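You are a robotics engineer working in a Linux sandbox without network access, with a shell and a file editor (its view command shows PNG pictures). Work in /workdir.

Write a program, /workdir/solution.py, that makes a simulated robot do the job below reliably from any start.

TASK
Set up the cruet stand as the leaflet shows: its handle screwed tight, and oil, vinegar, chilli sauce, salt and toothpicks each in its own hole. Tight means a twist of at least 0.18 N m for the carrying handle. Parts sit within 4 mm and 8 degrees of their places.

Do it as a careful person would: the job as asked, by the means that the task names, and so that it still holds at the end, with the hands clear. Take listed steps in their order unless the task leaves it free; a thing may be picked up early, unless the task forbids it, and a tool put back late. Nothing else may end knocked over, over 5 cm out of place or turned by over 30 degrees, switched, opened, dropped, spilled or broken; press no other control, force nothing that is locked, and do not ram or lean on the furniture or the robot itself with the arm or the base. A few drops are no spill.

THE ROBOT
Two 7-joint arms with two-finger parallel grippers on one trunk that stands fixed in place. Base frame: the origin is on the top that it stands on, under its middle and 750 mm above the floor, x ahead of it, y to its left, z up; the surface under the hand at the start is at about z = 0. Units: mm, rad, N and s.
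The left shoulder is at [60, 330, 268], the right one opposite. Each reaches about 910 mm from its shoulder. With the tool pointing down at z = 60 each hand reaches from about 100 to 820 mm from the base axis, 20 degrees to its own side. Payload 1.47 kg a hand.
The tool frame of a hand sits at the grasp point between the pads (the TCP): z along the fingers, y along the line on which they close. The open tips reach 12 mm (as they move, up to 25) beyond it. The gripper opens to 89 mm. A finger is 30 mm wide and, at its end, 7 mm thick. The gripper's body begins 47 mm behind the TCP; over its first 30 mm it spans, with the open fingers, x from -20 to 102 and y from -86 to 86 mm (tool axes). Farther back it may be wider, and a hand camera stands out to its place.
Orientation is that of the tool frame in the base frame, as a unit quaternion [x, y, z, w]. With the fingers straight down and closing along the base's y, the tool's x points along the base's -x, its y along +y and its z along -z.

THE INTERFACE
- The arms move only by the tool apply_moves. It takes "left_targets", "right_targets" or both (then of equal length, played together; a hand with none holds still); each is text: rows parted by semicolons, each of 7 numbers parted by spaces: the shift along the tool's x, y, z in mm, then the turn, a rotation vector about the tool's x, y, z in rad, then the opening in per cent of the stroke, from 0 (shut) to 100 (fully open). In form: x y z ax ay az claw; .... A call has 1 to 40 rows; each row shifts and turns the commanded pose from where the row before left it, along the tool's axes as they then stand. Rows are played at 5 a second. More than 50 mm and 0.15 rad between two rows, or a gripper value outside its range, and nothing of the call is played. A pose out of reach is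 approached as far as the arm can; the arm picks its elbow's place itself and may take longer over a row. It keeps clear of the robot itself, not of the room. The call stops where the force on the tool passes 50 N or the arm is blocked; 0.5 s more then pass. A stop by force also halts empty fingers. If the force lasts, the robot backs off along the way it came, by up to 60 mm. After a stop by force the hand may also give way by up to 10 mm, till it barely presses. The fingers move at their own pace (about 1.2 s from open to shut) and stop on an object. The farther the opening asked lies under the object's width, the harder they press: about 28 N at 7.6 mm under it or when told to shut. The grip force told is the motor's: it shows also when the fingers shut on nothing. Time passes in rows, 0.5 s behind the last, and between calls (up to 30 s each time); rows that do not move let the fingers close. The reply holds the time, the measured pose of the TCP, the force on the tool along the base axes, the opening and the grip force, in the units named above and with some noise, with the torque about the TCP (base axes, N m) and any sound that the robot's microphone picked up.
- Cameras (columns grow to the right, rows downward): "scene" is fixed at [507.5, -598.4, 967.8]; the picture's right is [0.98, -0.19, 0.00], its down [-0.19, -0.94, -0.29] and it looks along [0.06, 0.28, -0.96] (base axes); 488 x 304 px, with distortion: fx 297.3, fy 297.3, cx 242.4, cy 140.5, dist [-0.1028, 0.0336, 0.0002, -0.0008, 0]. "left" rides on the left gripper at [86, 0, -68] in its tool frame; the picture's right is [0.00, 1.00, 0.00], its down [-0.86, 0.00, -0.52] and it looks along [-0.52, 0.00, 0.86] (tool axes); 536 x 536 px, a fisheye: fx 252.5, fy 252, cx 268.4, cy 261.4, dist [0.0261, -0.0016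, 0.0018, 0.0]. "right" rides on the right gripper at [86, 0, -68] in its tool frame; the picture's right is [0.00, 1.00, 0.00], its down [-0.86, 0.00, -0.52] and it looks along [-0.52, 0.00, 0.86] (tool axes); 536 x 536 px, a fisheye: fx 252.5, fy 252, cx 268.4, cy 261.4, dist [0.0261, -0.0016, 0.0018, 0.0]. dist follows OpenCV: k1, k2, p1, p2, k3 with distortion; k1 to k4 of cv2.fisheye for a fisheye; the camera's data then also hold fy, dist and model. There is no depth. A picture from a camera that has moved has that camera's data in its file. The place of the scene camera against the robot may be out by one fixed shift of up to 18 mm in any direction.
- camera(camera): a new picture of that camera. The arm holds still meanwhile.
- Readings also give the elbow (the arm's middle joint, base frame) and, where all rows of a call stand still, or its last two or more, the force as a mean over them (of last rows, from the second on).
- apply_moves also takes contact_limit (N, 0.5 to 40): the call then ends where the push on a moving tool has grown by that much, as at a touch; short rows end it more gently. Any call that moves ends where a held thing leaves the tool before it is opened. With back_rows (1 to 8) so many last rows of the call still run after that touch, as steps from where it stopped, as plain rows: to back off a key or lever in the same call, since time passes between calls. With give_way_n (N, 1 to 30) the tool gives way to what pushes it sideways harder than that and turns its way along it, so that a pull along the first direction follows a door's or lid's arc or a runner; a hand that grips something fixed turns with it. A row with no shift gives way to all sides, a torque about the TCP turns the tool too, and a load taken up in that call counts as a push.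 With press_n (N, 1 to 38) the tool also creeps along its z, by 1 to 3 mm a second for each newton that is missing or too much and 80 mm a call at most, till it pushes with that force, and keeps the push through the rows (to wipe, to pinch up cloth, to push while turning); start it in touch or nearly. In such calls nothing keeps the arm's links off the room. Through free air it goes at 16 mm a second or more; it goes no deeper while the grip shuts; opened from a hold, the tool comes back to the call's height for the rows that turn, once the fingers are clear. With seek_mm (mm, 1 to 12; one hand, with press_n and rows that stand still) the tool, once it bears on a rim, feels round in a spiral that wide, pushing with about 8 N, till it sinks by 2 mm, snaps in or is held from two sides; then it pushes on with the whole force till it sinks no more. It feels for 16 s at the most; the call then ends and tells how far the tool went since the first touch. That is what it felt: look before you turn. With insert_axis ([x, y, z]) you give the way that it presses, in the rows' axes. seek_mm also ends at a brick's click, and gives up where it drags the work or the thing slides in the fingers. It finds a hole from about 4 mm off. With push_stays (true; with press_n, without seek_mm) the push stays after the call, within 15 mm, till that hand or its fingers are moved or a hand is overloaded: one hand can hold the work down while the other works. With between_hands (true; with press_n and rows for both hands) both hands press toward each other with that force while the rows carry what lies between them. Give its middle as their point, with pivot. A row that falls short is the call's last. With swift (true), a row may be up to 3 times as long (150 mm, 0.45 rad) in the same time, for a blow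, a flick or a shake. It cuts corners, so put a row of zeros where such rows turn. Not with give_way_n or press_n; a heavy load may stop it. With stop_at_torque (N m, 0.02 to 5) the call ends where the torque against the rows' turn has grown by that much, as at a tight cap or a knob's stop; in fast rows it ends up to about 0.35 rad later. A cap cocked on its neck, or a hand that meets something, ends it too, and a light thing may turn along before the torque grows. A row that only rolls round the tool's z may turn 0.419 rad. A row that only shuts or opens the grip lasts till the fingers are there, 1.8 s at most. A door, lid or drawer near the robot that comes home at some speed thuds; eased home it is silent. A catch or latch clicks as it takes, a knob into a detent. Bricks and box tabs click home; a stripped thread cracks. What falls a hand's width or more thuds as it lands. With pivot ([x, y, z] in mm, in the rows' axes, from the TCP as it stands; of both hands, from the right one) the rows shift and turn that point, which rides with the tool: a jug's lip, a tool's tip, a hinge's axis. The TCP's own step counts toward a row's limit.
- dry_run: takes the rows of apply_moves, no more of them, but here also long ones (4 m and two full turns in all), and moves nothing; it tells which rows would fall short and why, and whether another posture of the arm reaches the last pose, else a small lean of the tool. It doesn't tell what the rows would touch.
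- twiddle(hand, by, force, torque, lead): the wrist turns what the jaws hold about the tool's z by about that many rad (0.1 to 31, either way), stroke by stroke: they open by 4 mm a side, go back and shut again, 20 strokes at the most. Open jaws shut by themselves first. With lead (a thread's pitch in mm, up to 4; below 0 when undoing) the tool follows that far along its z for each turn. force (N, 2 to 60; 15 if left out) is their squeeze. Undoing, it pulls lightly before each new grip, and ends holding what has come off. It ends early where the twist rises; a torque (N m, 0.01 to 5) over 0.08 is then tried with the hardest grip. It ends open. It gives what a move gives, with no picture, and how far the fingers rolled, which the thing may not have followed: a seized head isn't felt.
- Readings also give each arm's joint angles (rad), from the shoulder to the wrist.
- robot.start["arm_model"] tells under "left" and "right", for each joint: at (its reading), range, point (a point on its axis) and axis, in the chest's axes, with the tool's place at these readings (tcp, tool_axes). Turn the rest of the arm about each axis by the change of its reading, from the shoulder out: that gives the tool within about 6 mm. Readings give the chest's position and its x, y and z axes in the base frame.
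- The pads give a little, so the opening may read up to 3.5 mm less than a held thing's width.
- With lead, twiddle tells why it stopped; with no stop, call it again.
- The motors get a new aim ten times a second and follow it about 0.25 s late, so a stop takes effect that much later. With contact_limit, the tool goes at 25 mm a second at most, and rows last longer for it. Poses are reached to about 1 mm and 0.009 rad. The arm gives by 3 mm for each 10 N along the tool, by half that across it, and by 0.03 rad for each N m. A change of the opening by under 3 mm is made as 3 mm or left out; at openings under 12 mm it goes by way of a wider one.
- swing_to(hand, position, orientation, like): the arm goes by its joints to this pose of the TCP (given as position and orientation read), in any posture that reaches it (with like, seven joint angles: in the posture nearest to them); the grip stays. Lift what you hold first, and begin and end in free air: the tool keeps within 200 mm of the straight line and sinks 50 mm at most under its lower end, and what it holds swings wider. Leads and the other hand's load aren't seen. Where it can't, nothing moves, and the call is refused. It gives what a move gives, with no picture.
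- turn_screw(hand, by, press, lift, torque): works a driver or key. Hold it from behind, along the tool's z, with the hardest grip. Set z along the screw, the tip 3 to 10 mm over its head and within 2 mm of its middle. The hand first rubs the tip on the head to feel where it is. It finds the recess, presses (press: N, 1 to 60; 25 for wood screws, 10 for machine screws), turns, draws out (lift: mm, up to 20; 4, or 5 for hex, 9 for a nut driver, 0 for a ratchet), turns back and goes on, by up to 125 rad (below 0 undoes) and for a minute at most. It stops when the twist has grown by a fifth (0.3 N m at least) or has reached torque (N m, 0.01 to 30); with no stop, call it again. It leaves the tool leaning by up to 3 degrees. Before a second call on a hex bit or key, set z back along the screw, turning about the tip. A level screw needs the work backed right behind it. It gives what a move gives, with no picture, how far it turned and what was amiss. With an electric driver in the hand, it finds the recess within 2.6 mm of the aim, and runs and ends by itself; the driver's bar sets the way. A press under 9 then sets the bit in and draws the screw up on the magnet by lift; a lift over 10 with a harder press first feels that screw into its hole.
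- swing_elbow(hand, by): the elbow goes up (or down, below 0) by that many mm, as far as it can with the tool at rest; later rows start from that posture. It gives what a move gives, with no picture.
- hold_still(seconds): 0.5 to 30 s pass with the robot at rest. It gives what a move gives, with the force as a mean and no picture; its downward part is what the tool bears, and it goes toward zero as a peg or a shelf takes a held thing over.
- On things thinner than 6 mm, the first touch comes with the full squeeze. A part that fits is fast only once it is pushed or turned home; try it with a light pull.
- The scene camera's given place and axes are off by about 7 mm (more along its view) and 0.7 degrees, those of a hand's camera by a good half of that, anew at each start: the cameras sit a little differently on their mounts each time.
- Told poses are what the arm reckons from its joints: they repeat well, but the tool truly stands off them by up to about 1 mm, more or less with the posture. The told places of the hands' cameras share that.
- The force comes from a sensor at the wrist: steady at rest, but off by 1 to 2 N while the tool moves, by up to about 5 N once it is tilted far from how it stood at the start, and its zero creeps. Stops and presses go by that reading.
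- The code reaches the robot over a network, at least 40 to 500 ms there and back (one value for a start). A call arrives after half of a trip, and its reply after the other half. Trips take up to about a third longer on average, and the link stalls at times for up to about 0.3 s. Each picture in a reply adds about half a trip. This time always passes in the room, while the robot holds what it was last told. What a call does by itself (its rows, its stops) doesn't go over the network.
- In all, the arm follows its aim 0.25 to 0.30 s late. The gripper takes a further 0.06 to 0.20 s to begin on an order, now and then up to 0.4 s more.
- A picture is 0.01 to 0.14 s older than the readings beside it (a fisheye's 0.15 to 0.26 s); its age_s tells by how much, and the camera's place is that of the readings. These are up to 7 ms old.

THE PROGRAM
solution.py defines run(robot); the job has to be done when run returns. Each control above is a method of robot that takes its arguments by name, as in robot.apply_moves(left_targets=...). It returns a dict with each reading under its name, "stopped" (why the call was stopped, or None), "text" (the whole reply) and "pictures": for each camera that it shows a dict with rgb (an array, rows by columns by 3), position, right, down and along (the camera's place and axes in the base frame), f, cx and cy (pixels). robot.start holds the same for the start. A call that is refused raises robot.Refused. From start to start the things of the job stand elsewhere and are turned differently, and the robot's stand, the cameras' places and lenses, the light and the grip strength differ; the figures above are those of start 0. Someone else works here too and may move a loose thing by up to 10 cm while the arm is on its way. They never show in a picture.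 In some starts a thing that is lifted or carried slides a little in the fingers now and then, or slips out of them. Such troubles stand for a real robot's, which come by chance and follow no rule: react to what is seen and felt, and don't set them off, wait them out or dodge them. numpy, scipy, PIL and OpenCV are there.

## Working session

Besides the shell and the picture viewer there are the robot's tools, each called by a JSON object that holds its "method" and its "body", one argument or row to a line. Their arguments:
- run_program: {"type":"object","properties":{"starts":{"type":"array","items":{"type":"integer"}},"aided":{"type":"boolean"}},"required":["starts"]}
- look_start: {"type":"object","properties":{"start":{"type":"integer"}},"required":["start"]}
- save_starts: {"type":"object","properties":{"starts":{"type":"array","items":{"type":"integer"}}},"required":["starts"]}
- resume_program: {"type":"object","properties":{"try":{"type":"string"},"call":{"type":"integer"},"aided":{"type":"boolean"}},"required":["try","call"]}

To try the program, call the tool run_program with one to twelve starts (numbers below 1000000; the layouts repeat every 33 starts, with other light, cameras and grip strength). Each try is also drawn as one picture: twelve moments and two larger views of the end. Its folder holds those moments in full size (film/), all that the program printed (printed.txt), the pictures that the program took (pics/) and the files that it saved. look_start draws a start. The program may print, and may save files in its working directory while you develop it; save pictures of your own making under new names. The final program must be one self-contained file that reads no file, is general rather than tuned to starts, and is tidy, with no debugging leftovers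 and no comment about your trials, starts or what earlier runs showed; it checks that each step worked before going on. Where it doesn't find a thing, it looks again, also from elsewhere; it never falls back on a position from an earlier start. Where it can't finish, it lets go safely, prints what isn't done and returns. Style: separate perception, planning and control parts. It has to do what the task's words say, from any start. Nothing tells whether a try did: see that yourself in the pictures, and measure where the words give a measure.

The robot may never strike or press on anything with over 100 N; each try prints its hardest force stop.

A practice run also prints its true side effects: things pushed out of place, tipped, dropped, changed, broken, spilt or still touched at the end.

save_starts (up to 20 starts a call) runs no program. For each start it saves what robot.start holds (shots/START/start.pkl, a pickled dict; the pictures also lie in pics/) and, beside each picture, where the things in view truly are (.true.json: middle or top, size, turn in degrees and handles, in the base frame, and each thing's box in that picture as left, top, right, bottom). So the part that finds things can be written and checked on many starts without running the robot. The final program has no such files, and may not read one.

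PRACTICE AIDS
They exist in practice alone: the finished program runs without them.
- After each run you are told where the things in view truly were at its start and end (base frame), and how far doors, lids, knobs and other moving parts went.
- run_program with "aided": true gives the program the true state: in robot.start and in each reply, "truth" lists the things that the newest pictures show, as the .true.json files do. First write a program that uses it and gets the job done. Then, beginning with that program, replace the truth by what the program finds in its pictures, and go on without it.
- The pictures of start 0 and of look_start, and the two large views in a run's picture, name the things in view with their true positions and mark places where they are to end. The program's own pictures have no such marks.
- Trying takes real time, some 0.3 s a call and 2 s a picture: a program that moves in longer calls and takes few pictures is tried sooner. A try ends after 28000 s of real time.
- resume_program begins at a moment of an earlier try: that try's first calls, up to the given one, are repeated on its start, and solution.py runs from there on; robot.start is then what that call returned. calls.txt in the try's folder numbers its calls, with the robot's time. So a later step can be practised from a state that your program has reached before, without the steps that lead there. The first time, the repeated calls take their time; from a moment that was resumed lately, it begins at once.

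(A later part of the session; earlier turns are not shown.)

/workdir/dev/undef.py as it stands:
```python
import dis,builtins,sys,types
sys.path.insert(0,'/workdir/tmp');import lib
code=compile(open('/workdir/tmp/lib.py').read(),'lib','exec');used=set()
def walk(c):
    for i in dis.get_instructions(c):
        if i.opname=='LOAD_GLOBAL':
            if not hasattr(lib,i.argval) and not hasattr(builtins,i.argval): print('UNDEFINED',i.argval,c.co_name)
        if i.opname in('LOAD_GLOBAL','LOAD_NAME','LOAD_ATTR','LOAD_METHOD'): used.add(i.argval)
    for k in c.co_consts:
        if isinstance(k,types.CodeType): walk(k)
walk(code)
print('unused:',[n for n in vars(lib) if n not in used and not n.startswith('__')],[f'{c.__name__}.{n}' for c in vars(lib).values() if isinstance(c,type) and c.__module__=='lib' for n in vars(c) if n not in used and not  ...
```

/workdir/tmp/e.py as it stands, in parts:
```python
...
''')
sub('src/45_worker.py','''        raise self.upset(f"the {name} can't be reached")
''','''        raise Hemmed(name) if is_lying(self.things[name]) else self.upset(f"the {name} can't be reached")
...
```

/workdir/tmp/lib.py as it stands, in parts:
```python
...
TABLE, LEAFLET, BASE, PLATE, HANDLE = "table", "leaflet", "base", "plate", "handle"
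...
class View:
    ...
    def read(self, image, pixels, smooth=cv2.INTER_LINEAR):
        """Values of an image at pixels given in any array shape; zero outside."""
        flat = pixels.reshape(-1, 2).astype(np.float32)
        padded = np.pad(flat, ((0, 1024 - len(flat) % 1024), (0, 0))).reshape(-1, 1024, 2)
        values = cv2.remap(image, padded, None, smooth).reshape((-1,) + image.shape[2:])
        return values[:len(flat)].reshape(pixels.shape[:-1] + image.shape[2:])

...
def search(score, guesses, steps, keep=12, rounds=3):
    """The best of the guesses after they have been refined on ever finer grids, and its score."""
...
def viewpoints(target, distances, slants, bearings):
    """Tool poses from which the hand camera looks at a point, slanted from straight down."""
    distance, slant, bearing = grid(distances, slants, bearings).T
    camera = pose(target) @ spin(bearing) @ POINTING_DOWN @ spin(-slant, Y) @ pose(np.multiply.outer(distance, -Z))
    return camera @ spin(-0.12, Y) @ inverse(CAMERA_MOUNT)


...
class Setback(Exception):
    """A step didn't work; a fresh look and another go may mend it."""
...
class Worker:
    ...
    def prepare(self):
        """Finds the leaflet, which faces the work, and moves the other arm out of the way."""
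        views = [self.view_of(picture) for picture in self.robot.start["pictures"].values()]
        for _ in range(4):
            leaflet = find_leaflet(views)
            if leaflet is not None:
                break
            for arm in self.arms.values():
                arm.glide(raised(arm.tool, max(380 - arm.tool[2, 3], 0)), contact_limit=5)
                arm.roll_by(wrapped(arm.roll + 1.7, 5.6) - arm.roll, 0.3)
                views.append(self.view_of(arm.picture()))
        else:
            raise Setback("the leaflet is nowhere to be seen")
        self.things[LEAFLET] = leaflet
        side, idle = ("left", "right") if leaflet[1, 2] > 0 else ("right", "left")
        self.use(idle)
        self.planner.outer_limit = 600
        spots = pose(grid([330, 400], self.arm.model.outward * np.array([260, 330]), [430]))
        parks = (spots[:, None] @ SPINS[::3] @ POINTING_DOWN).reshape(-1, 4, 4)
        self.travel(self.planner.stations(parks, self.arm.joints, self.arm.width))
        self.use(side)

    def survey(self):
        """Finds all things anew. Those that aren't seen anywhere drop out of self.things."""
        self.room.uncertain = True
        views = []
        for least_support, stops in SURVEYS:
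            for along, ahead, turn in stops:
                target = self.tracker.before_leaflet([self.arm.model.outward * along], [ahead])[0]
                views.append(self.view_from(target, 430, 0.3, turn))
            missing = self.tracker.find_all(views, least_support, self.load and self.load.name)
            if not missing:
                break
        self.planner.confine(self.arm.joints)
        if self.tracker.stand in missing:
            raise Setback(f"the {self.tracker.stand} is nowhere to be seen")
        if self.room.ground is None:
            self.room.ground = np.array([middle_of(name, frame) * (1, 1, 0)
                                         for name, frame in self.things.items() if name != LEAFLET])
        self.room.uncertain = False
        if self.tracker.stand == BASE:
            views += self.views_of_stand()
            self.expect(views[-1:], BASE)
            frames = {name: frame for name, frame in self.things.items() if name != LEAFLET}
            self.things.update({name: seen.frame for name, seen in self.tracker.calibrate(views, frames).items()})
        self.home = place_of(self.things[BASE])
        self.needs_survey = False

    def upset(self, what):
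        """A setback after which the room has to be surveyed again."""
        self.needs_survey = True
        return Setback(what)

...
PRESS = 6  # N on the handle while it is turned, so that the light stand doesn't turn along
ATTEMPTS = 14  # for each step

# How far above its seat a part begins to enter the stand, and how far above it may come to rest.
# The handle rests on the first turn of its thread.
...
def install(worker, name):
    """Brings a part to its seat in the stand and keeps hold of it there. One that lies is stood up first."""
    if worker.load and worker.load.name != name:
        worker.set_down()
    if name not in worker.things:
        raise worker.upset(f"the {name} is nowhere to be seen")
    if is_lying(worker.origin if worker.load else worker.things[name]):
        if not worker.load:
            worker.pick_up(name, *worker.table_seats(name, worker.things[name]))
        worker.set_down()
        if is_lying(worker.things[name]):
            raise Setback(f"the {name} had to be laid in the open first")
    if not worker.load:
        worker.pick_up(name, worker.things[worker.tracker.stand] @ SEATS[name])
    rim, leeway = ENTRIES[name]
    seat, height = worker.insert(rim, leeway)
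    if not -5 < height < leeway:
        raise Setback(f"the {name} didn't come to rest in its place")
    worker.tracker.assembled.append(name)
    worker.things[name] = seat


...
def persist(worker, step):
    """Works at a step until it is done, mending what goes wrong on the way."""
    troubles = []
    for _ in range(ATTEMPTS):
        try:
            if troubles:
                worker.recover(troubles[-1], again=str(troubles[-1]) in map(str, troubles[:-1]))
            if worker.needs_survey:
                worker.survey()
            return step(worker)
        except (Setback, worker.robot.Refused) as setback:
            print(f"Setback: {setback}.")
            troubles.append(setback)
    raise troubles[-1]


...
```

```bash
cd /workdir; for r in 23 29 5; do grep FINAL runs/048_start$r/log.txt | grep -oE "[0-9.-]+, [0-9]+\)" | awk '{printf "%s ", $2}'; echo; done; grep -nE "^[A-Z]|JUMP" runs/048_start26/log.txt | cut -c1-170 | head -40
```

```text
0) 0) 0) 0) 0) 0) 0) 0) 0) 
0) 0) 0) 0) 0) 0) 0) 0) 0) 
0) 0) 0) 0) 0) 0) 0) 0) 0) 
90: JUMP handle [634.0, -157.0, 14.0] -> [619.0, -103.0, 14.0] tilt 90 held ['plate', None]
92: JUMP handle [619.0, -103.0, 14.0] -> [611.0, -75.0, 14.0] tilt 90 held ['plate', None]
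95:Setback: the handle is no longer where it was.
385:HEM toothpick holder [ -7. -74.  14.] wall at [ -8. -60.   0.]
386:Setback: hemmed on purpose.
484:Setback: the toothpick holder lies where the fingers can't get round it.
491:Setback: the toothpick holder is no longer where it was.
524:Setback: the toothpick holder lies where the fingers can't get round it.
569:Setback: the toothpick holder lies where the fingers can't get round it.
616:Setback: the toothpick holder lies where the fingers can't get round it.
661:Setback: the toothpick holder lies where the fingers can't get round it.
705:Setback: the toothpick holder lies where the fingers can't get round it.
774:Setback: the toothpick holder had to be laid in the open first.
888:Setback: the chilli sauce is not in the fingers.
1063:Setback: the chilli sauce is nowhere to be seen.
1239:Setback: the chilli sauce is nowhere to be seen.
1412:Setback: the chilli sauce is nowhere to be seen.
1588:Setback: the chilli sauce is nowhere to be seen.
1765:Setback: the chilli sauce is nowhere to be seen.
1942:Setback: the chilli sauce is nowhere to be seen.
2118:Setback: the chilli sauce is nowhere to be seen.
2296:Setback: the chilli sauce is nowhere to be seen.
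2470:Setback: the chilli sauce is nowhere to be seen.
2644:Setback: the chilli sauce is nowhere to be seen.
2821:Setback: the chilli sauce is nowhere to be seen.
2997:Setback: the chilli sauce is nowhere to be seen.
3171:Setback: the chilli sauce is nowhere to be seen.
3172:Giving up: the chilli sauce is nowhere to be seen.
3173:Not done: chilli sauce.
```

```bash
cd /workdir; sed -n 850,892p runs/048_start26/log.txt | cut -c1-210; sed -n 482,492p runs/048_start26/log.txt | cut -c1-200
```

```text
  #613 1286s apply  p [671.7, -274.0, 179.5] w 33.6/27 F [-0.3, 0.5, -0.4] Tz 0.0  
 fit380 salt: [ 671.  -273.4  107.7] yaw 0.2 lean 0.0 moved [-0.3 -0.3  0.1] sup 0.91/81 err [-0.   0.6  1.6] truetilt 0
 == insert
 == carry
 route 0.0s 1
  #616 1288s swing  p [599.5, -300.0, 193.4] w 33.6/28 F [0.1, 0.2, -0.5] Tz -0.01 dq 0.01 q [-2.  -0.8  1.7  1.8  0.7  1.3  1.4]  
  #617 1290s swing  p [510.4, -326.9, 181.0] w 33.6/28 F [-0.3, 0.4, -0.4] Tz 0.0 dq 0.01 q [-1.7 -0.7  1.5  2.1  0.7  1.2  1.6]  
 fit382 salt: [ 510.2 -326.7  109. ] yaw -32.1 lean 0.1 moved [-0.4 -0.3 -0.2] sup 0.94/80 err [0.2 0.2 1.9] truetilt 0
 fit383 plate: [ 453.5 -356.6   41.8] yaw 177.9 lean 0.1 moved [ 0.2 -0.1 -0. ] sup 0.91/164 err [-0.5  0.3 -0.2] truetilt 0
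  #621 1294s apply {'contact_limit': 6} p [510.6, -327.5, 129.7] w 33.6/28 F [-0.3, 0.6, -0.3] Tz -0.01  
 fit385 salt: [ 509.6 -326.6   57.9] yaw -32.2 lean 0.2 moved [-0.3  0.5  0.2] sup 0.93/82 err [-0.3  1.3  1.8] truetilt 0
 fit386 plate: [ 453.2 -356.2   41.8] yaw 177.9 lean 0.1 moved [-0.4  0.4 -0. ] sup 0.82/142 err [-0.8  0.7 -0.2] truetilt 0
  #624 1296s apply {'contact_limit': 6} p [511.5, -326.9, 129.8] w 33.6/28 F [-0.4, 0.3, -0.4] Tz -0.01  
 == lower
  #625 1301s apply {'contact_limit': 4} p [512.0, -326.8, 86.8] w 33.6/27 F [-0.4, 0.5, 0.9] Tz -0.01 STOP stopped in row 20 (right hand): touch; the commanded pose now lies on  
 height salt 1.0
 == let_go
  #626 1302s apply  p [511.7, -325.8, 86.7] w 45.5/0 F [-0.4, 0.2, 0.1] Tz 0.0  
  #627 1306s apply {'contact_limit': 8} p [511.5, -326.5, 179.9] w 45.5/0 F [-0.2, 0.5, 0.1] Tz -0.01  
 == verify salt
 fit388 plate: [ 453.4 -356.6   41.7] yaw 178.0 lean 0.1 moved [ 0.2 -0.3 -0.1] sup 0.88/162 err [-0.6  0.4 -0.3] truetilt 0
 fit389 salt: [ 511.5 -325.2   14.5] yaw -32.0 lean 0.3 moved [0.9 1.2 0.7] sup 0.89/80 err [0.4 0.7 1.4] truetilt 0
 transfers 1.7s [(9.0, 24, 52), (9.0, 24, 52)]
 == take_hold chilli sauce
 transfers 2.0s [(9.0, 24, 52), (9.0, 24, 52)]
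 route 0.0s 1
  #630 1313s swing  p [711.6, -355.7, 180.3] w 45.5/0 F [-0.5, 0.0, -0.1] Tz -0.03 dq 0.02 q [-2.3 -0.8  1.9  1.7  1.2  1.   2.1]  
  #632 1315s apply  p [711.5, -355.4, 180.5] w 51.6/0 F [-0.2, 0.7, 0.1] Tz -0.05  
 fit390 chilli sauce: [ 716.6 -353.5    0.2] yaw -0.4 lean 0.1 moved [-0.3 -0.1  0. ] sup 0.79/127 err [-0.4  1.5 -0.2] truetilt 0
  #635 1318s apply {'contact_limit': 6} p [712.0, -354.6, 144.1] w 51.6/0 F [-0.4, 0.4, 0.1] Tz -0.03  
 fit391 chilli sauce: [ 716.3 -353.8    0.2] yaw -0.4 lean 0.1 moved [-0.3 -0.3  0. ] sup 0.82/127 err [-0.7  1.1 -0.2] truetilt 0
  #638 1322s apply {'contact_limit': 4} p [711.4, -355.6, 100.2] w 51.6/0 F [-0.4, 0.5, 0.4] Tz -0.04  
  #639 1323s apply  p [711.4, -355.4, 100.2] w 21.5/28 F [-0.5, 0.8, 0.3] Tz -0.06  
  #640 1325s apply  p [710.4, -355.7, 180.1] w 21.5/28 F [-0.5, 0.3, -0.6] Tz -0.04  
 fit392 chilli sauce: [ 715.3 -354.    81.3] yaw -0.7 lean 1.7 moved [-1.3 -0.1  1.5] sup 0.87/92 err [-2.1  0.5  1.9] truetilt 0
 == carry
 route 0.0s 1
  #643 1329s swing  p [682.6, -314.5, 384.9] w 0.0/15 F [-0.1, -1.1, 0.8] Tz 0.05 dq 0.10 q [-2.  -0.3  1.7  1.7  0.9  1.1  1.1] STOP stopped (right hand): the held thing left the tool; the commanded pose 
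Setback: the chilli sauce is not in the fingers.
 == survey
 route 0.0s 1
  #644 1331s swing  p [546.4, -320.7, 339.9] w 0.0/15 F [-0.6, 0.8, 0.0] Tz -0.06 dq 0.14 q [-2.1  0.1  1.9  1.8  0.5  1.3  0.1]  
  #645 1333s swing  p [407.7, -354.1, 334.3] w 0.0/15 F [-0.3, 0.4, 0.0] Tz -0.01 dq 0.07 q [-2.2  0.6  2.2  2.  -0.   1.6 -1. ]  
 transfers 3.9s []
 transfers 3.4s []
Setback: the toothpick holder lies where the fingers can't get round it.
 drags 0.2s [(22.3, [1, 3, 3, 1])]
 route 0.0s 1
  #342 642s swing  p [444.0, -437.7, 180.3] w 0.0/19 F [0.2, -0.6, -0.1] Tz 0.02 dq 0.04 q [-1.2  0.1  0.7  2.1  0.5  1.3 -0.8]  
 fit255 toothpick holder: [ 491.5 -430.    14.4] yaw -179.7 lean 90.0 moved [-0.2 -0.8  0. ] sup 0.67/93 err [9.6 0.8 0.4] truetilt 90
 fit256 toothpick holder: [ 415.8 -430.1   14.3] yaw 0.0 lean 90.0 moved [ 1.9 -0.6 -0. ] sup 0.48/89 err [11.7  1.   0.3] truetilt 90
 fit257 toothpick holder: [ 418.2 -430.1   16. ] yaw -1.8 lean 89.7 moved [-0.7 -0.  -0.1] sup 0.71/90 err [14.1 -0.3  2.3] truetilt 90
Setback: the toothpick holder is no longer where it was.
 == survey
```

View /workdir/runs/048_start26/film.png

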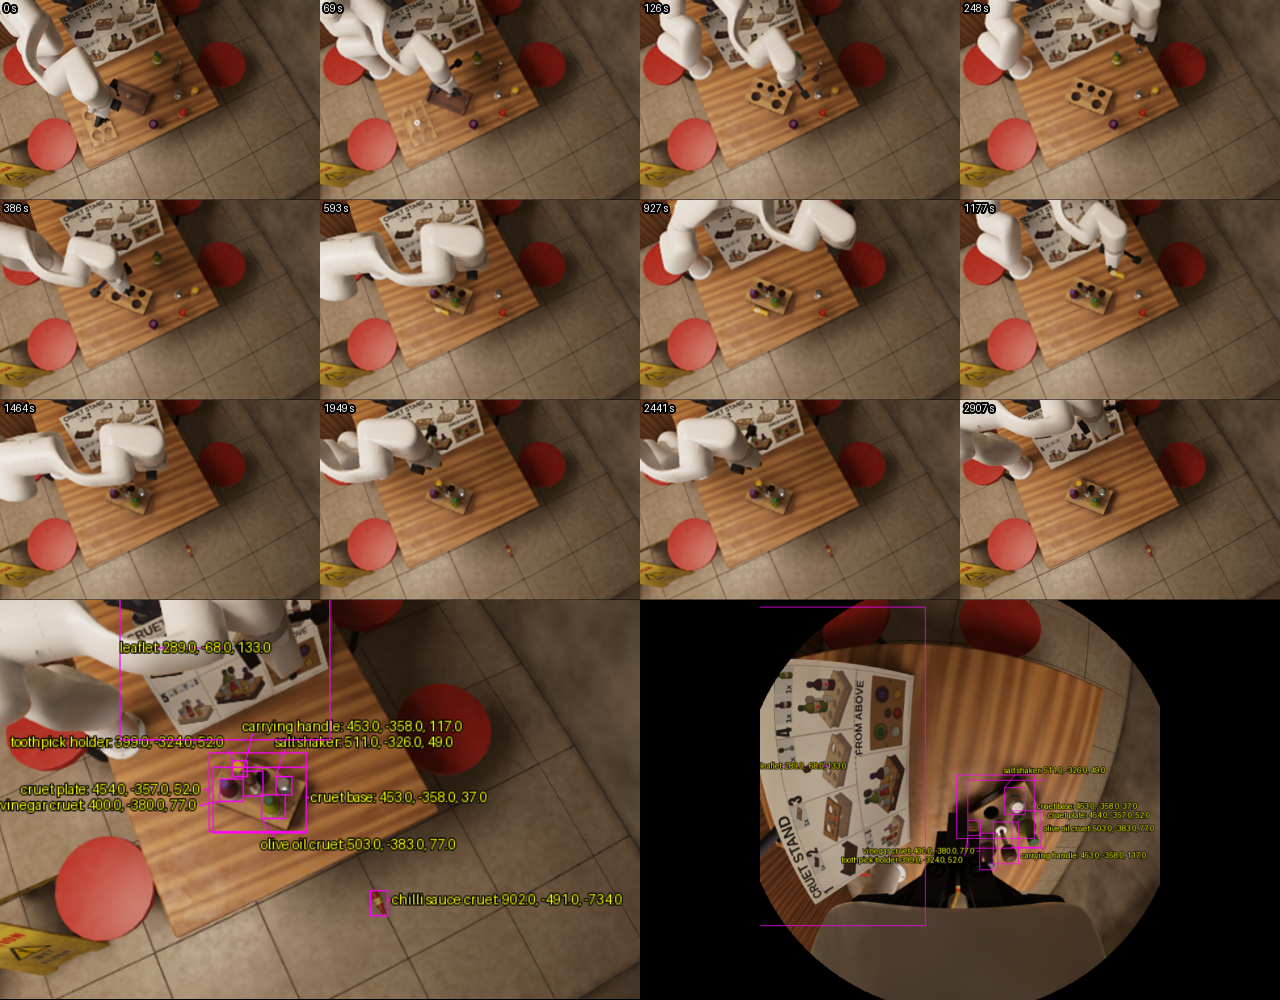

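```bash
cd /workdir; cat src/30_planning.py; sed -n 1,130p src/40_control.py
```

```text
# ======================================================================================
# PLANNING: grasps, viewpoints, postures and routes that keep clear of everything
# ======================================================================================

UNSEEN_HEIGHT = 135.0  # no loose thing on the table is taller
TRAVEL_HEIGHT = 180.0  # of the TCP, where it turns from going across to going down
KNOB_OPENING = 44.0  # of the fingers, to pass over the handle's knob

# Where along its axis a thing is pinched when it stands, and where when it lies.
PINCH_HEIGHTS = {PLATE: ([22], []), HANDLE: ([94], [93, 48, 36, 60, 8]), OIL: ([112], [55]), VINEGAR: ([112], [55]),
                 CHILLI: ([88], [40]), SALT: ([60], [44]), TOOTHPICKS: ([64], [48])}

Grasp = namedtuple("Grasp", "handicap tool width")  # tool: its pose in the thing's frame
Load = namedtuple("Load", "name grip")  # grip: the thing's pose in the tool frame
Option = namedtuple("Option", "cost index way joints")  # joints: the posture at the way's first pose
Transfer = namedtuple("Transfer", "cost pick opening")


def grasps(name, lies):
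    """Ways to pinch a thing, the best first. With no pitch the hand comes from the thing's top."""
    shape = SHAPES[name]
    if lies:
        pitches = [45, 32, 58, 70, 82, 92, 105, 120, 135]
    else:
        pitches = {HANDLE: [0], PLATE: [0, 12, 24]}.get(name, [0, 12, 24, 36, 48])
    found = []
    for rank, height in enumerate(PINCH_HEIGHTS[name][int(lies)]):
        width = 2 * np.interp(height, *shape.turned[0][1].T)
        for pitch in np.radians(sorted({*pitches, *np.negative(pitches)})):
            slant = np.cos(pitch) * np.sign(pitch)
            pinch = (10.5 * slant, 0, fingertip(width) - shape.radius / 2) if lies else (0, 0, fingertip(width) - 12)
            lift = 15 * abs(np.sin(pitch)) if name == PLATE else 0  # keeps the fingers' corners off the plate
            tool = pose((height + lift) * Z) @ POINTING_DOWN @ spin(pitch, Y) @ pose(np.negative(pinch))
            if not lies or width > shape.radius or abs(slant) < 0.6:  # on the stem, the thick ends are in the way
                found.append(Grasp(6 * abs(abs(pitch) - np.radians(pitches[0])) + rank + 3 * lift, tool, width))
    return sorted(found, key=lambda grasp: grasp.handicap)


def grasp_turns(name):
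    """Turns about a thing's axis at which it may be pinched. The plate's boss holds still only on its eight flats."""
    return spin(np.radians(np.arange(22.5, 360, 45))) if name == PLATE else SPINS


def release_opening(load):
    """How far the fingers open to let go of a load and to pass its top."""
    profile = SHAPES[load.name].turned[0][1]
    passed = profile[:, 0] > min(inverse(load.grip)[2, 3] - 25, profile[-2, 0] - 1)
    return 2 * profile[passed, 1].max() + 12


def downward(targets, least_drop):
    """Ways straight down to each target, as a few poses from the top to the target."""
    drop = np.maximum(least_drop, TRAVEL_HEIGHT - targets[:, 2, 3])
    return raised(targets[:, None], np.multiply.outer(drop, [1, 0.7, 0.45, 0.25, 0.1, 0]))


def viewpoints(target, distances, slants, bearings):
    """Tool poses from which the hand camera looks at a point, slanted from straight down."""
    distance, slant, bearing = grid(distances, slants, bearings).T
    camera = pose(target) @ spin(bearing) @ POINTING_DOWN @ spin(-slant, Y) @ pose(np.multiply.outer(distance, -Z))
    return camera @ spin(-0.12, Y) @ inverse(CAMERA_MOUNT)


def risk(gap, scale=8.0):
    return np.where(gap < 0, np.inf, 12 * np.exp(-np.maximum(gap, 0) / scale))


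class Room:
    """What is known to stand around the robot."""

    def __init__(self, things):
        self.things = things
        self.uncertain = True  # if so, anything may stand anywhere on the table
        self.ground = None  # places that are known to be on the table

    def distance(self, points, ignore=()):
        result = length(points[..., :2]) - 45  # the trunk
        if TABLE not in ignore:
            result = np.minimum(result, points[..., 2] - (UNSEEN_HEIGHT if self.uncertain else 0))
        for name, frame in self.things.items():
            if name not in ignore:
                margin = 12 if name == LEAFLET else 0
                result = np.minimum(result, SHAPES[name].distance(transform(inverse(frame), points), 100.0) - margin)
        return result

    def free_seats(self, name, near, attitudes):
        """The roomiest places on the table for a round thing in one of the attitudes, in all its turns."""
        between = self.ground[:, None] + np.multiply.outer([0.2, 0.35, 0.5], self.ground - self.ground[:, None])
        spots = pose(np.vstack([near * (1, 1, 0), between.reshape(-1, 3)]))
        seats = (spots[:, None] @ attitudes).reshape(-1, 4, 4)
        axes = transform(seats, np.outer([0.1, 0.5, 1.0, 1.6], SHAPES[name].height * Z))
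        room = self.distance(axes, (name, TABLE)).min(axis=1) - SHAPES[name].radius
        remote = 0.04 * length(axes[:, 1] - near) + 0.07 * length(axes[:, 1] - self.ground.mean(axis=0))
        chosen = []
        for index in np.argsort(remote - np.minimum(room, 65)):
            if len(chosen) < 4 and room[index] > 8 and np.all(length(axes[chosen, 2] - axes[index, 2]) > 60):
                chosen.append(index)
        return (seats[chosen, None] @ SPINS).reshape(-1, 4, 4)


class Planner:
    """Plans for one arm, while the other one rests."""

    def __init__(self, model, room):
        self.model, self.room = model, room
        self.other_arm = None
        self.outer_limit = np.inf
        self.first_range = model.limits[0].copy()
        self.random = np.random.default_rng(0)

    def avoid(self, balls):
        self.other_arm = cKDTree(balls[:, :3])

    def confine(self, joints):
        """Limits the first joint to the range in which the shoulder's bulge passes the leaflet."""
        bulge = np.argmax(self.model.ball_link == 2)
        for end, limit in enumerate(self.first_range):
            postures = np.linspace(joints, np.r_[limit, joints[1:]], 100)
            gap = self.room.distance(self.model.centres(postures)[:, bulge], (TABLE,)) - self.model.ball_radii[bulge]
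            blocked = gap < min(gap[0] - 1, 5)
            self.model.limits[0, end] = postures[np.argmax(blocked), 0] if blocked.any() else limit

    def _gap(self, centres, radii, ignore=()):
        distance = np.minimum(self.room.distance(centres, ignore), centres[..., 0] + 250)
        distance = np.minimum(distance, self.outer_limit - self.model.outward * centres[..., 1])
        distance = np.minimum(distance, self.other_arm.query(centres, distance_upper_bound=160)[0] - 55)
        return (distance - radii).min(axis=-1)

    def hand_gap(self, tools, opening, ignore=()):
        balls = hand_balls(opening)
        return self._gap(transform(tools, balls[:, :3]), balls[:, 3], ignore)

    def load_gap(self, tools, load, ignore=()):
        balls = SHAPES[load.name].balls
        return self._gap(transform(tools @ load.grip, balls[:, :3]), balls[:, 3], (load.name, *ignore))

    def arm_gap(self, joints, load=None):
        """Least distance of the arm's links from the room and from each other."""
        link, radii = self.model.ball_link, self.model.ball_radii
        centres = self.model.centres(joints)
        gap = self._gap(centres[..., link > 0, :], radii[link > 0], (load.name,) if load else ()) - 5
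        hand = hand_balls(FULL_OPENING / 2)
        hand = hand[(hand[:, 3] > 20) | (hand[:, 3] < 5)]
        if load:
            hand = np.vstack([hand, balls_of(*load)[::2]])
        pairs = [(transform(self.model.tool(joints), hand[:, :3]), hand[:, 3], link < 5),
                 (centres[..., link > 4, :], radii[link > 4], link < 3)]
        for near, near_radii, far in pairs:
            apart = length(near[..., None, :] - centres[..., None, far, :]) - near_radii[:, None] - radii[far]
            gap = np.minimum(gap, apart.min(axis=(-1, -2)) + 5)
        return gap

    def options(self, ways, costs, joints, load=None, keep=16, reserve=0.06):
        """The ways that the arm can follow, each with its postures, cheapest first."""
        chosen = np.argsort(costs)[:keep]
        chosen = chosen[np.isfinite(costs[chosen])]
        if not len(chosen):
            return []
        guesses = self.model.guesses(ways[chosen, 0])
        guesses = np.concatenate([guesses, np.broadcast_to(joints, (len(chosen), 1, 7))], axis=1)
        index = np.repeat(chosen, guesses.shape[1])
        guesses = guesses.reshape(-1, 7)
        hopeful = self.model.slack(guesses) > -0.2
        index = index[hopeful]
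        posture, reached = self.model.solve(ways[index, 0], guesses[hopeful], 20)
        usable = reached & (self.model.slack(wrapped(posture)) > 0)
        first, index = wrapped(posture)[usable], index[usable]
        if not len(index):
            return []
        posture, reached, gap, slack = first, True, np.inf, np.inf
        for stage in range(ways.shape[1]):
            posture, arrived = self.model.solve(ways[index, stage], posture, 12)
            reached &= arrived
            gap = np.minimum(gap, self.arm_gap(posture, load))
            slack = np.minimum(slack, self.model.slack(posture))
        cost = costs[index] + risk(gap, 12) + risk(slack - reserve, 0.12) + 0.5 * self.travel(joints, first)
        cost = np.where(reached, cost + self.model.awkwardness(posture), np.inf)
        return [Option(cost[i], index[i], ways[index[i]], first[i]) for i in np.argsort(cost) if np.isfinite(cost[i])]

    @staticmethod
    def travel(start, end):
        return length((end - start) * (1, 1, 0.8, 0.8, 0.4, 0.4, 0.25))

    def stations(self, tools, joints, opening, load=None, costs=0.0):
        """Options for standing in free air at one of these poses."""
        gap = self.hand_gap(tools, opening, (load.name,) if load else ())
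        if load:
            gap = np.minimum(gap, self.load_gap(tools, load))
            costs = costs + 20 * np.maximum(lean_of(tools @ load.grip) - 0.4, 0)
        return self.options(tools[:, None], costs + risk(gap - 15, 15), joints, load, keep=40)

    def picks(self, name, targets, opening, joints):
        ways = downward(targets, 70)
        beside = self.hand_gap(ways, opening, (name, TABLE)).min(axis=1)
        touch = np.minimum(self.hand_gap(ways, opening).min(axis=1), self.hand_gap(targets, 30, self.room.things) - 1)
        load = Load(name, inverse(targets[0]) @ self.room.things[name])
        return self.options(ways, risk(beside - 2) + np.where(touch > 0.3, 0, np.inf), joints, load)

    def landings(self, load, seats, margin):
        """The ways down that put the load on the seats, and how cramped each is for the hand."""
        ways = downward(seats @ inverse(load.grip), 95)
        beside = self.hand_gap(ways, release_opening(load), (load.name, TABLE)).min(axis=1)
        touch = self.hand_gap(ways[:, -1], release_opening(load), (load.name,))
        return ways, risk(beside - 1 - margin) + np.where(touch > margin, 0, np.inf)

    def placings(self, load, seats, joints, margin=0.3):
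        return self.options(*self.landings(load, seats, margin), joints, load)

    def transfers(self, name, seats, joints):
        """Ways to pick a thing up so that it can be put on one of the seats, cheapest first."""
        frame = self.room.things[name]
        found = []
        for grasp in grasps(name, is_lying(frame)):
            if any(transfer.cost < grasp.handicap + 6 for transfer in found):
                break
            targets = frame @ grasp_turns(name) @ grasp.tool
            onward = {}
            for spare, cramped in ((30, 0), (18, 2), (11, 5)):
                picks = self.picks(name, targets, grasp.width + spare, joints)
                for pick in picks[:60]:
                    key = None if SHAPES[name].round else pick.index
                    if key not in onward:
                        load = Load(name, inverse(targets[pick.index]) @ frame)
                        placings = self.placings(load, seats, pick.joints, margin=1.5)
                        onward[key] = placings[0].cost if placings else np.inf
                    cost = pick.cost + onward[key] + cramped + grasp.handicap
                    if np.isfinite(cost):
                        found.append(Transfer(cost, pick, grasp.width + spare))
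                if picks and picks[0].cost < 5:
                    break
        return sorted(found, key=lambda transfer: transfer.cost)

    def strokes(self, joints):
        """Options for coming down on the handle's knob, and how far the hand can roll on from each."""
        start, sweep = grid(np.radians(np.arange(0, 360, 30)), [4.5, 3.0, 1.5]).T
        grips = self.room.things[HANDLE] @ spin(start) @ grasps(HANDLE, lies=False)[0].tool
        rolls = grips[:, None] @ spin(np.outer(sweep, np.linspace(0, 1, 10)))
        ways = np.hstack([raised(grips, 70)[:, None], rolls])
        costs = risk(self.hand_gap(ways, KNOB_OPENING, (HANDLE,)).min(axis=1)) + 20 / sweep
        options = self.options(ways, costs, joints, keep=len(ways), reserve=0.25)
        return [option._replace(way=option.way[:2]) for option in options], sweep

    def drags(self, name, joints):
        """Options for laying the lowest edge of the shut fingertips on a lying thing, and the shifts that free it."""
        frame, radius = self.room.things[name], SHAPES[name].radius
        side, quarter, lean, behind = grid([-1, 1], range(4), [0, 0.25, 0.5, 0.7], [0.35, 0.15, 0]).T
        waist = transform(frame, [PINCH_HEIGHTS[name][1][0] * Z])[0]
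        axle = pose(waist) @ spin(heading(frame[:3, 2]) + side * np.pi / 2)  # its x is the way of the drag
        edge = pose(np.outer(np.where(quarter % 2, -7, -15), X) + fingertip(0) * Z)
        touches = axle @ spin(-behind, Y) @ pose(radius * Z) @ spin(behind + lean, Y) @ edge \
            @ spin(quarter * np.pi / 2) @ POINTING_DOWN
        shifts = radius * (0.75 + 2 * behind[:, None]) * axle[:, :3, 0]
        ways = np.hstack([downward(touches, 70), (pose(shifts) @ touches)[:, None]])
        balls = balls_of(name, frame)
        moved = balls[:, :3] + shifts[:, None]
        room = np.min(self.room.distance(moved, (name, TABLE)) - balls[:, 3], axis=1)
        costs = risk(self.hand_gap(ways, 0, (name,)).min(axis=1) - 1) + 4 * lean - np.minimum(room, 35) \
            + 0.1 * length(moved.mean(axis=1) - self.room.ground.mean(axis=0))
        options = self.options(ways, np.where(room > 2, costs, np.inf), joints)
        return [option._replace(way=option.way[:-1]) for option in options], shifts

    def route(self, start, goal, opening, load=None):
        """Postures to swing through from start to goal, or None."""
        ignore = (load.name,) if load else ()
        lean = lean_of(self.model.tool(np.array([start, goal])) @ load.grip).max() if load else 0

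        def gaps(joints):
            tools = self.model.tool(joints)
            gap = np.minimum(self.arm_gap(joints, load), self.hand_gap(tools, opening, ignore))
            if load:
                tipped = (lean_of(tools @ load.grip) > lean + 0.3) & (lean < 0.6)
                gap = np.where(tipped, -100, np.minimum(gap, self.load_gap(tools, load)))
            return gap

        def clear(joints, margin):
            needed = np.minimum(*[gap - 3 + 40 * self.travel(joints, end) for gap, end in zip(at_ends, (start, goal))])
            return gaps(joints) >= np.minimum(margin, needed)

        def passable(a, b, margin):
            return clear(np.linspace(a, b, int(self.travel(a, b) / 0.035) + 3), margin).all()

        at_ends = gaps(np.array([start, goal]))
        if passable(start, goal, 25):
            return [goal]
        for margin, scatter in ((25, 0.5), (18, 1.0), (8, 1.0), (3, 1.3)):
            between = self._postures_between(start, goal, scatter)
            nodes = np.vstack([start, goal, between[clear(between, margin + 3)]])
            edges = self.travel(nodes[:, None], nodes) ** 1.3 + 0.25
            checked = set()
            for _ in range(150):
                before = dijkstra(edges, indices=0, return_predecessors=True)[1]
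                if before[1] < 0:
                    break
                path = [1]
                while path[0] != 0:
                    path.insert(0, before[path[0]])
                for a, b in set(zip(path, path[1:])) - checked:
                    if not passable(nodes[a], nodes[b], margin):
                        edges[a, b] = edges[b, a] = 0
                        break
                    checked.add((a, b))
                else:
                    return list(nodes[path[1:]])
        return None

    def _postures_between(self, start, goal, scatter, count=120):
        share = np.clip(self.random.uniform(-0.25, 1.25, (count, 1)), 0, 1)
        first, last = self.model.tool(np.array([start, goal]))
        joints = start + share * (goal - start)
        tools = self.model.tool(joints)
        upright = (1 - share) * first[:3, 2] + share * last[:3, 2]
        tools = pose(turn=np.cross(tools[:, :3, 2], upright) * (lean_of(first @ inverse(last)) < 0.3)) @ tools
        aside = scatter * self.random.normal(size=(count, 3)) * (60, 60, 0)
        above = self.random.uniform(0, 220 * scatter, count)
        tools[:, :3, 3] = place_of(self.model.tool(joints)) + aside
        tools[:, 2, 3] = first[2, 3] + share[:, 0] * (last[2, 3] - first[2, 3]) + above
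        nudge = scatter * self.random.normal(size=(count, 1)) * (0.7, 0, -0.7, 0, 0, 0, 0)
        joints, reached = self.model.solve(tools, joints + nudge)
        return joints[reached & (self.model.slack(joints) > 0.05)]


# ======================================================================================
# CONTROL: the arms and grippers, and the moves that are made with them by sight and touch
# ======================================================================================

class Setback(Exception):
    """A step didn't work; a fresh look and another go may mend it."""


class BadGrip(Setback):
    """The load has to be put down and taken anew."""


class Blocked(Setback):
    """Another thing has to be put aside first."""

    def __init__(self, blocker):
        super().__init__(f"the {blocker} is in the way")
        self.blocker = blocker


class Hemmed(Setback):
    """A lying thing has to be drawn into the open first."""

    def __init__(self, name):
        super().__init__(f"the {name} lies where the fingers can't get round it")
        self.name = name


class Arm:
    def __init__(self, robot, side):
        self.robot, self.side = robot, side
        self.model = ArmModel(robot.start, side)
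        self.opening = FULL_OPENING
        self._read(robot.start)

    def _read(self, reply):
        def reading(name):
            return np.array(reply[f"{self.side}_{name}"], float)

        self.tool = pose(reading("position"), Rotation.from_quat(reading("orientation")).as_rotvec())
        self.joints, self.width = reading("joint angles"), float(reading("width"))
        self.torque, self.stopped = reading("torque"), reply.get("stopped")

    def balls(self):
        hand = hand_balls(self.width)
        return np.vstack([np.c_[self.model.centres(self.joints), self.model.ball_radii],
                          np.c_[transform(self.tool, hand[:, :3]), hand[:, 3]]])

    def _targets(self, steps):
        claw = np.clip(100 * self.opening / FULL_OPENING, 0, 100)
        rows = [" ".join(f"{value:.5f}" for value in (*place_of(step), *turn_of(step), claw)) for step in steps]
        return {f"{self.side}_targets": ";".join(rows)}

    def _play(self, steps, **options):
        self._read(self.robot.apply_moves(**self._targets(steps), **options))

    def _straight(self, target, stride, turn):
        """Equal steps along a straight line from the tool's pose to the target."""
        change = inverse(self.tool) @ target
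        count = np.clip(np.ceil(max(length(place_of(change)) / stride, length(turn_of(change)) / turn)), 1, 40)
        share = np.linspace(0, 1, int(count) + 1)[:, None]
        path = pose(share * place_of(change), share * turn_of(change))
        return inverse(path[:-1]) @ path[1:]

    def can_glide(self, target):
        return "fall short" not in self.robot.dry_run(**self._targets(self._straight(target, 25, 0.1)))["text"]

    def glide(self, target, stride=20.0, turn=0.1, **options):
        """Moves the tool in a straight line."""
        self._play(self._straight(target, stride, turn), **options)

    def feel_down(self, target, enough):
        """Lowers the tool toward the target until something bears it, or until it stops near enough.

        A brief rub on the way doesn't end the move.
        """
        for _ in range(6):
            height = self.tool[2, 3]
            self.glide(target, stride=2.5, contact_limit=4)
            if self.tool[2, 3] < target[2, 3] + enough or self.tool[2, 3] > height - 1.5:
                return

    @property
    def down(self):
        """Straight down, in the tool's axes."""
        return (-self.tool[2, :3]).tolist()

    def seek_down(self):
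        """Feels round for the hole on whose rim the load has caught, and presses it in."""
        self.stay(2, press_n=8, seek_mm=3, insert_axis=self.down)

    def stay(self, rows, **options):
        self._play([np.eye(4)] * rows, **options)

    def swing(self, joints):
        """Goes straight in joint space, in short swings, or shorter ones if it has to; tells whether it got there."""
        for fineness in (1, 2.5, 6):
            pieces = fineness * np.max(np.abs(joints - self.joints) / (0.9, 0.6, 0.9, 0.7, 1.2, 1.0, 2.5))
            with suppress(self.robot.Refused):
                return all(map(self._swing_once, np.linspace(self.joints, joints, int(np.ceil(pieces)) + 1)[1:]))
        return False

    def _swing_once(self, joints):
        tool = self.model.tool(joints)
        self._read(self.robot.swing_to(hand=self.side, position=place_of(tool).tolist(), like=joints.tolist(),
                                       orientation=Rotation.from_matrix(tool[:3, :3]).as_quat().tolist()))
        return not self.stopped and np.max(np.abs(self.joints - joints)) < 0.25

    def set_opening(self, opening):
        if opening != self.opening:
            self.opening = opening
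            self.stay(1)

    @property
    def roll(self):
        """Turn of the last joint about the tool's z."""
        return self.model.senses[6] * self.joints[6]

    def roll_by(self, angle, step, **options):
        count = int(np.ceil(abs(angle) / step)) or 1
        self._play([spin(angle / count)] * count, **options)

    def settle(self):
        self._read(self.robot.hold_still(seconds=0.5))

    def picture(self):
        self.settle()
        return self.robot.camera(camera=self.side)["pictures"][self.side]
```

```bash
cd /workdir; python - <<'E'
import glob,re
import numpy as np
# highest TCP z of each carry, and where slips happened
rows=[];slips=[]
for f in sorted(glob.glob('runs/0[34]*/log.txt')):
    if int(f[5:8])<33: continue
    name=None;zs=None
    for l in open(f):
        if '== take_hold' in l: name=l.split('take_hold')[1].strip()
        if '== carry' in l: zs=[];continue
        if zs is not None:
            m=re.search(r'swing  p \[([-\d.]+), ([-\d.]+), ([-\d.]+)\]',l)
            if m:
                zs.append(float(m[3]))
                if 'left the tool' in l: slips.append((f[5:-8],name,zs[-1]))
            elif ' fit' in l or '==' in l or l[0]!=' ':
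                if zs: rows.append((name,max(zs),len(zs)))
                zs=None
for n in sorted({r[0] for r in rows}):
    z=np.array([r[1] for r in rows if r[0]==n]);k=np.array([r[2] for r in rows if r[0]==n])
    print(n,len(z),np.percentile(z,[50,75,90,100]).round(),'swings',k.mean().round(1))
print(slips)
E
```

```text
chilli sauce 55 [229. 287. 326. 468.] swings 2.5
handle 101 [255. 263. 264. 372.] swings 1.8
oil 47 [265. 298. 326. 350.] swings 2.3
plate 49 [180. 203. 222. 283.] swings 1.7
salt 49 [197. 262. 282. 393.] swings 2.4
toothpick holder 58 [208. 278. 297. 365.] swings 2.5
toothpicks 12 [188. 278. 309. 530.] swings 2.1
vinegar 55 [233. 264. 280. 327.] swings 1.8
[('033_start178', 'handle', 253.6), ('038_start357', 'salt', 180.3), ('042_start13', 'oil', 259.5), ('042_start16', 'handle', 171.4), ('042_start7', 'chilli sauce', 243.2), ('043_start11', 'vinegar', 221.4), ('043_start17', 'chilli sauce', 205.7), ('044_start5', 'toothpick holder', 197.1), ('045_start26', 'chilli sauce', 145.2), ('048_start26', 'chilli sauce', 384.9)]
```

```bash
cd /workdir; python - <<'E'
def sub(p,old,new):
    s=open(p).read();assert s.count(old)==1,(p,old,s.count(old));open(p,'w').write(s.replace(old,new))
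sub('src/40_control.py','''class Blocked(Setback):''','''class Lost(Setback):
    """A thing wasn't found from any of the viewpoints."""

    def __init__(self, name):
        super().__init__(f"the {name} is nowhere to be seen")


class Blocked(Setback):''')
sub('src/45_worker.py','''raise Setback("the leaflet is nowhere to be seen")''','''raise Lost(LEAFLET)''')
sub('src/45_worker.py','''raise Setback(f"the {self.tracker.stand} is nowhere to be seen")''','''raise Lost(self.tracker.stand)''')
sub('src/50_job.py','''        raise worker.upset(f"the {name} is nowhere to be seen")
''','''        worker.needs_survey = True
        raise Lost(name)
''')
sub('src/50_job.py','''ATTEMPTS = 14  # for each step
''','''ATTEMPTS = 14  # for each step
SEARCHES = 4  # for a thing that can't be found
''')
sub('src/50_job.py','''    for _ in range(ATTEMPTS):
        try:
            if troubles:''','''    while len(troubles) < ATTEMPTS and sum(isinstance(trouble, Lost) for trouble in troubles) < SEARCHES:
        try:
            if troubles:''')
E
dev/build.sh; python dev/undef.py; awk 'length>120' src/*.py; grep -n "LEAFLET" src/10_models.py | head -3; cmp solution.py tmp/lib.py && cp solution.py tmp/final_b.py; rm -rf tmp/src_b; cp -r src tmp/src_b
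```

```text
unused: ['run'] []
188:TABLE, LEAFLET, BASE, PLATE, HANDLE = "table", "leaflet", "base", "plate", "handle"
197:LEAFLET_LEAN = 0.5
220:    LEAFLET: Shape(boxes=[((-210, 0, -5), (210, 299, 0)), ((-150, 40, -110), (150, 170, 0))]),
```

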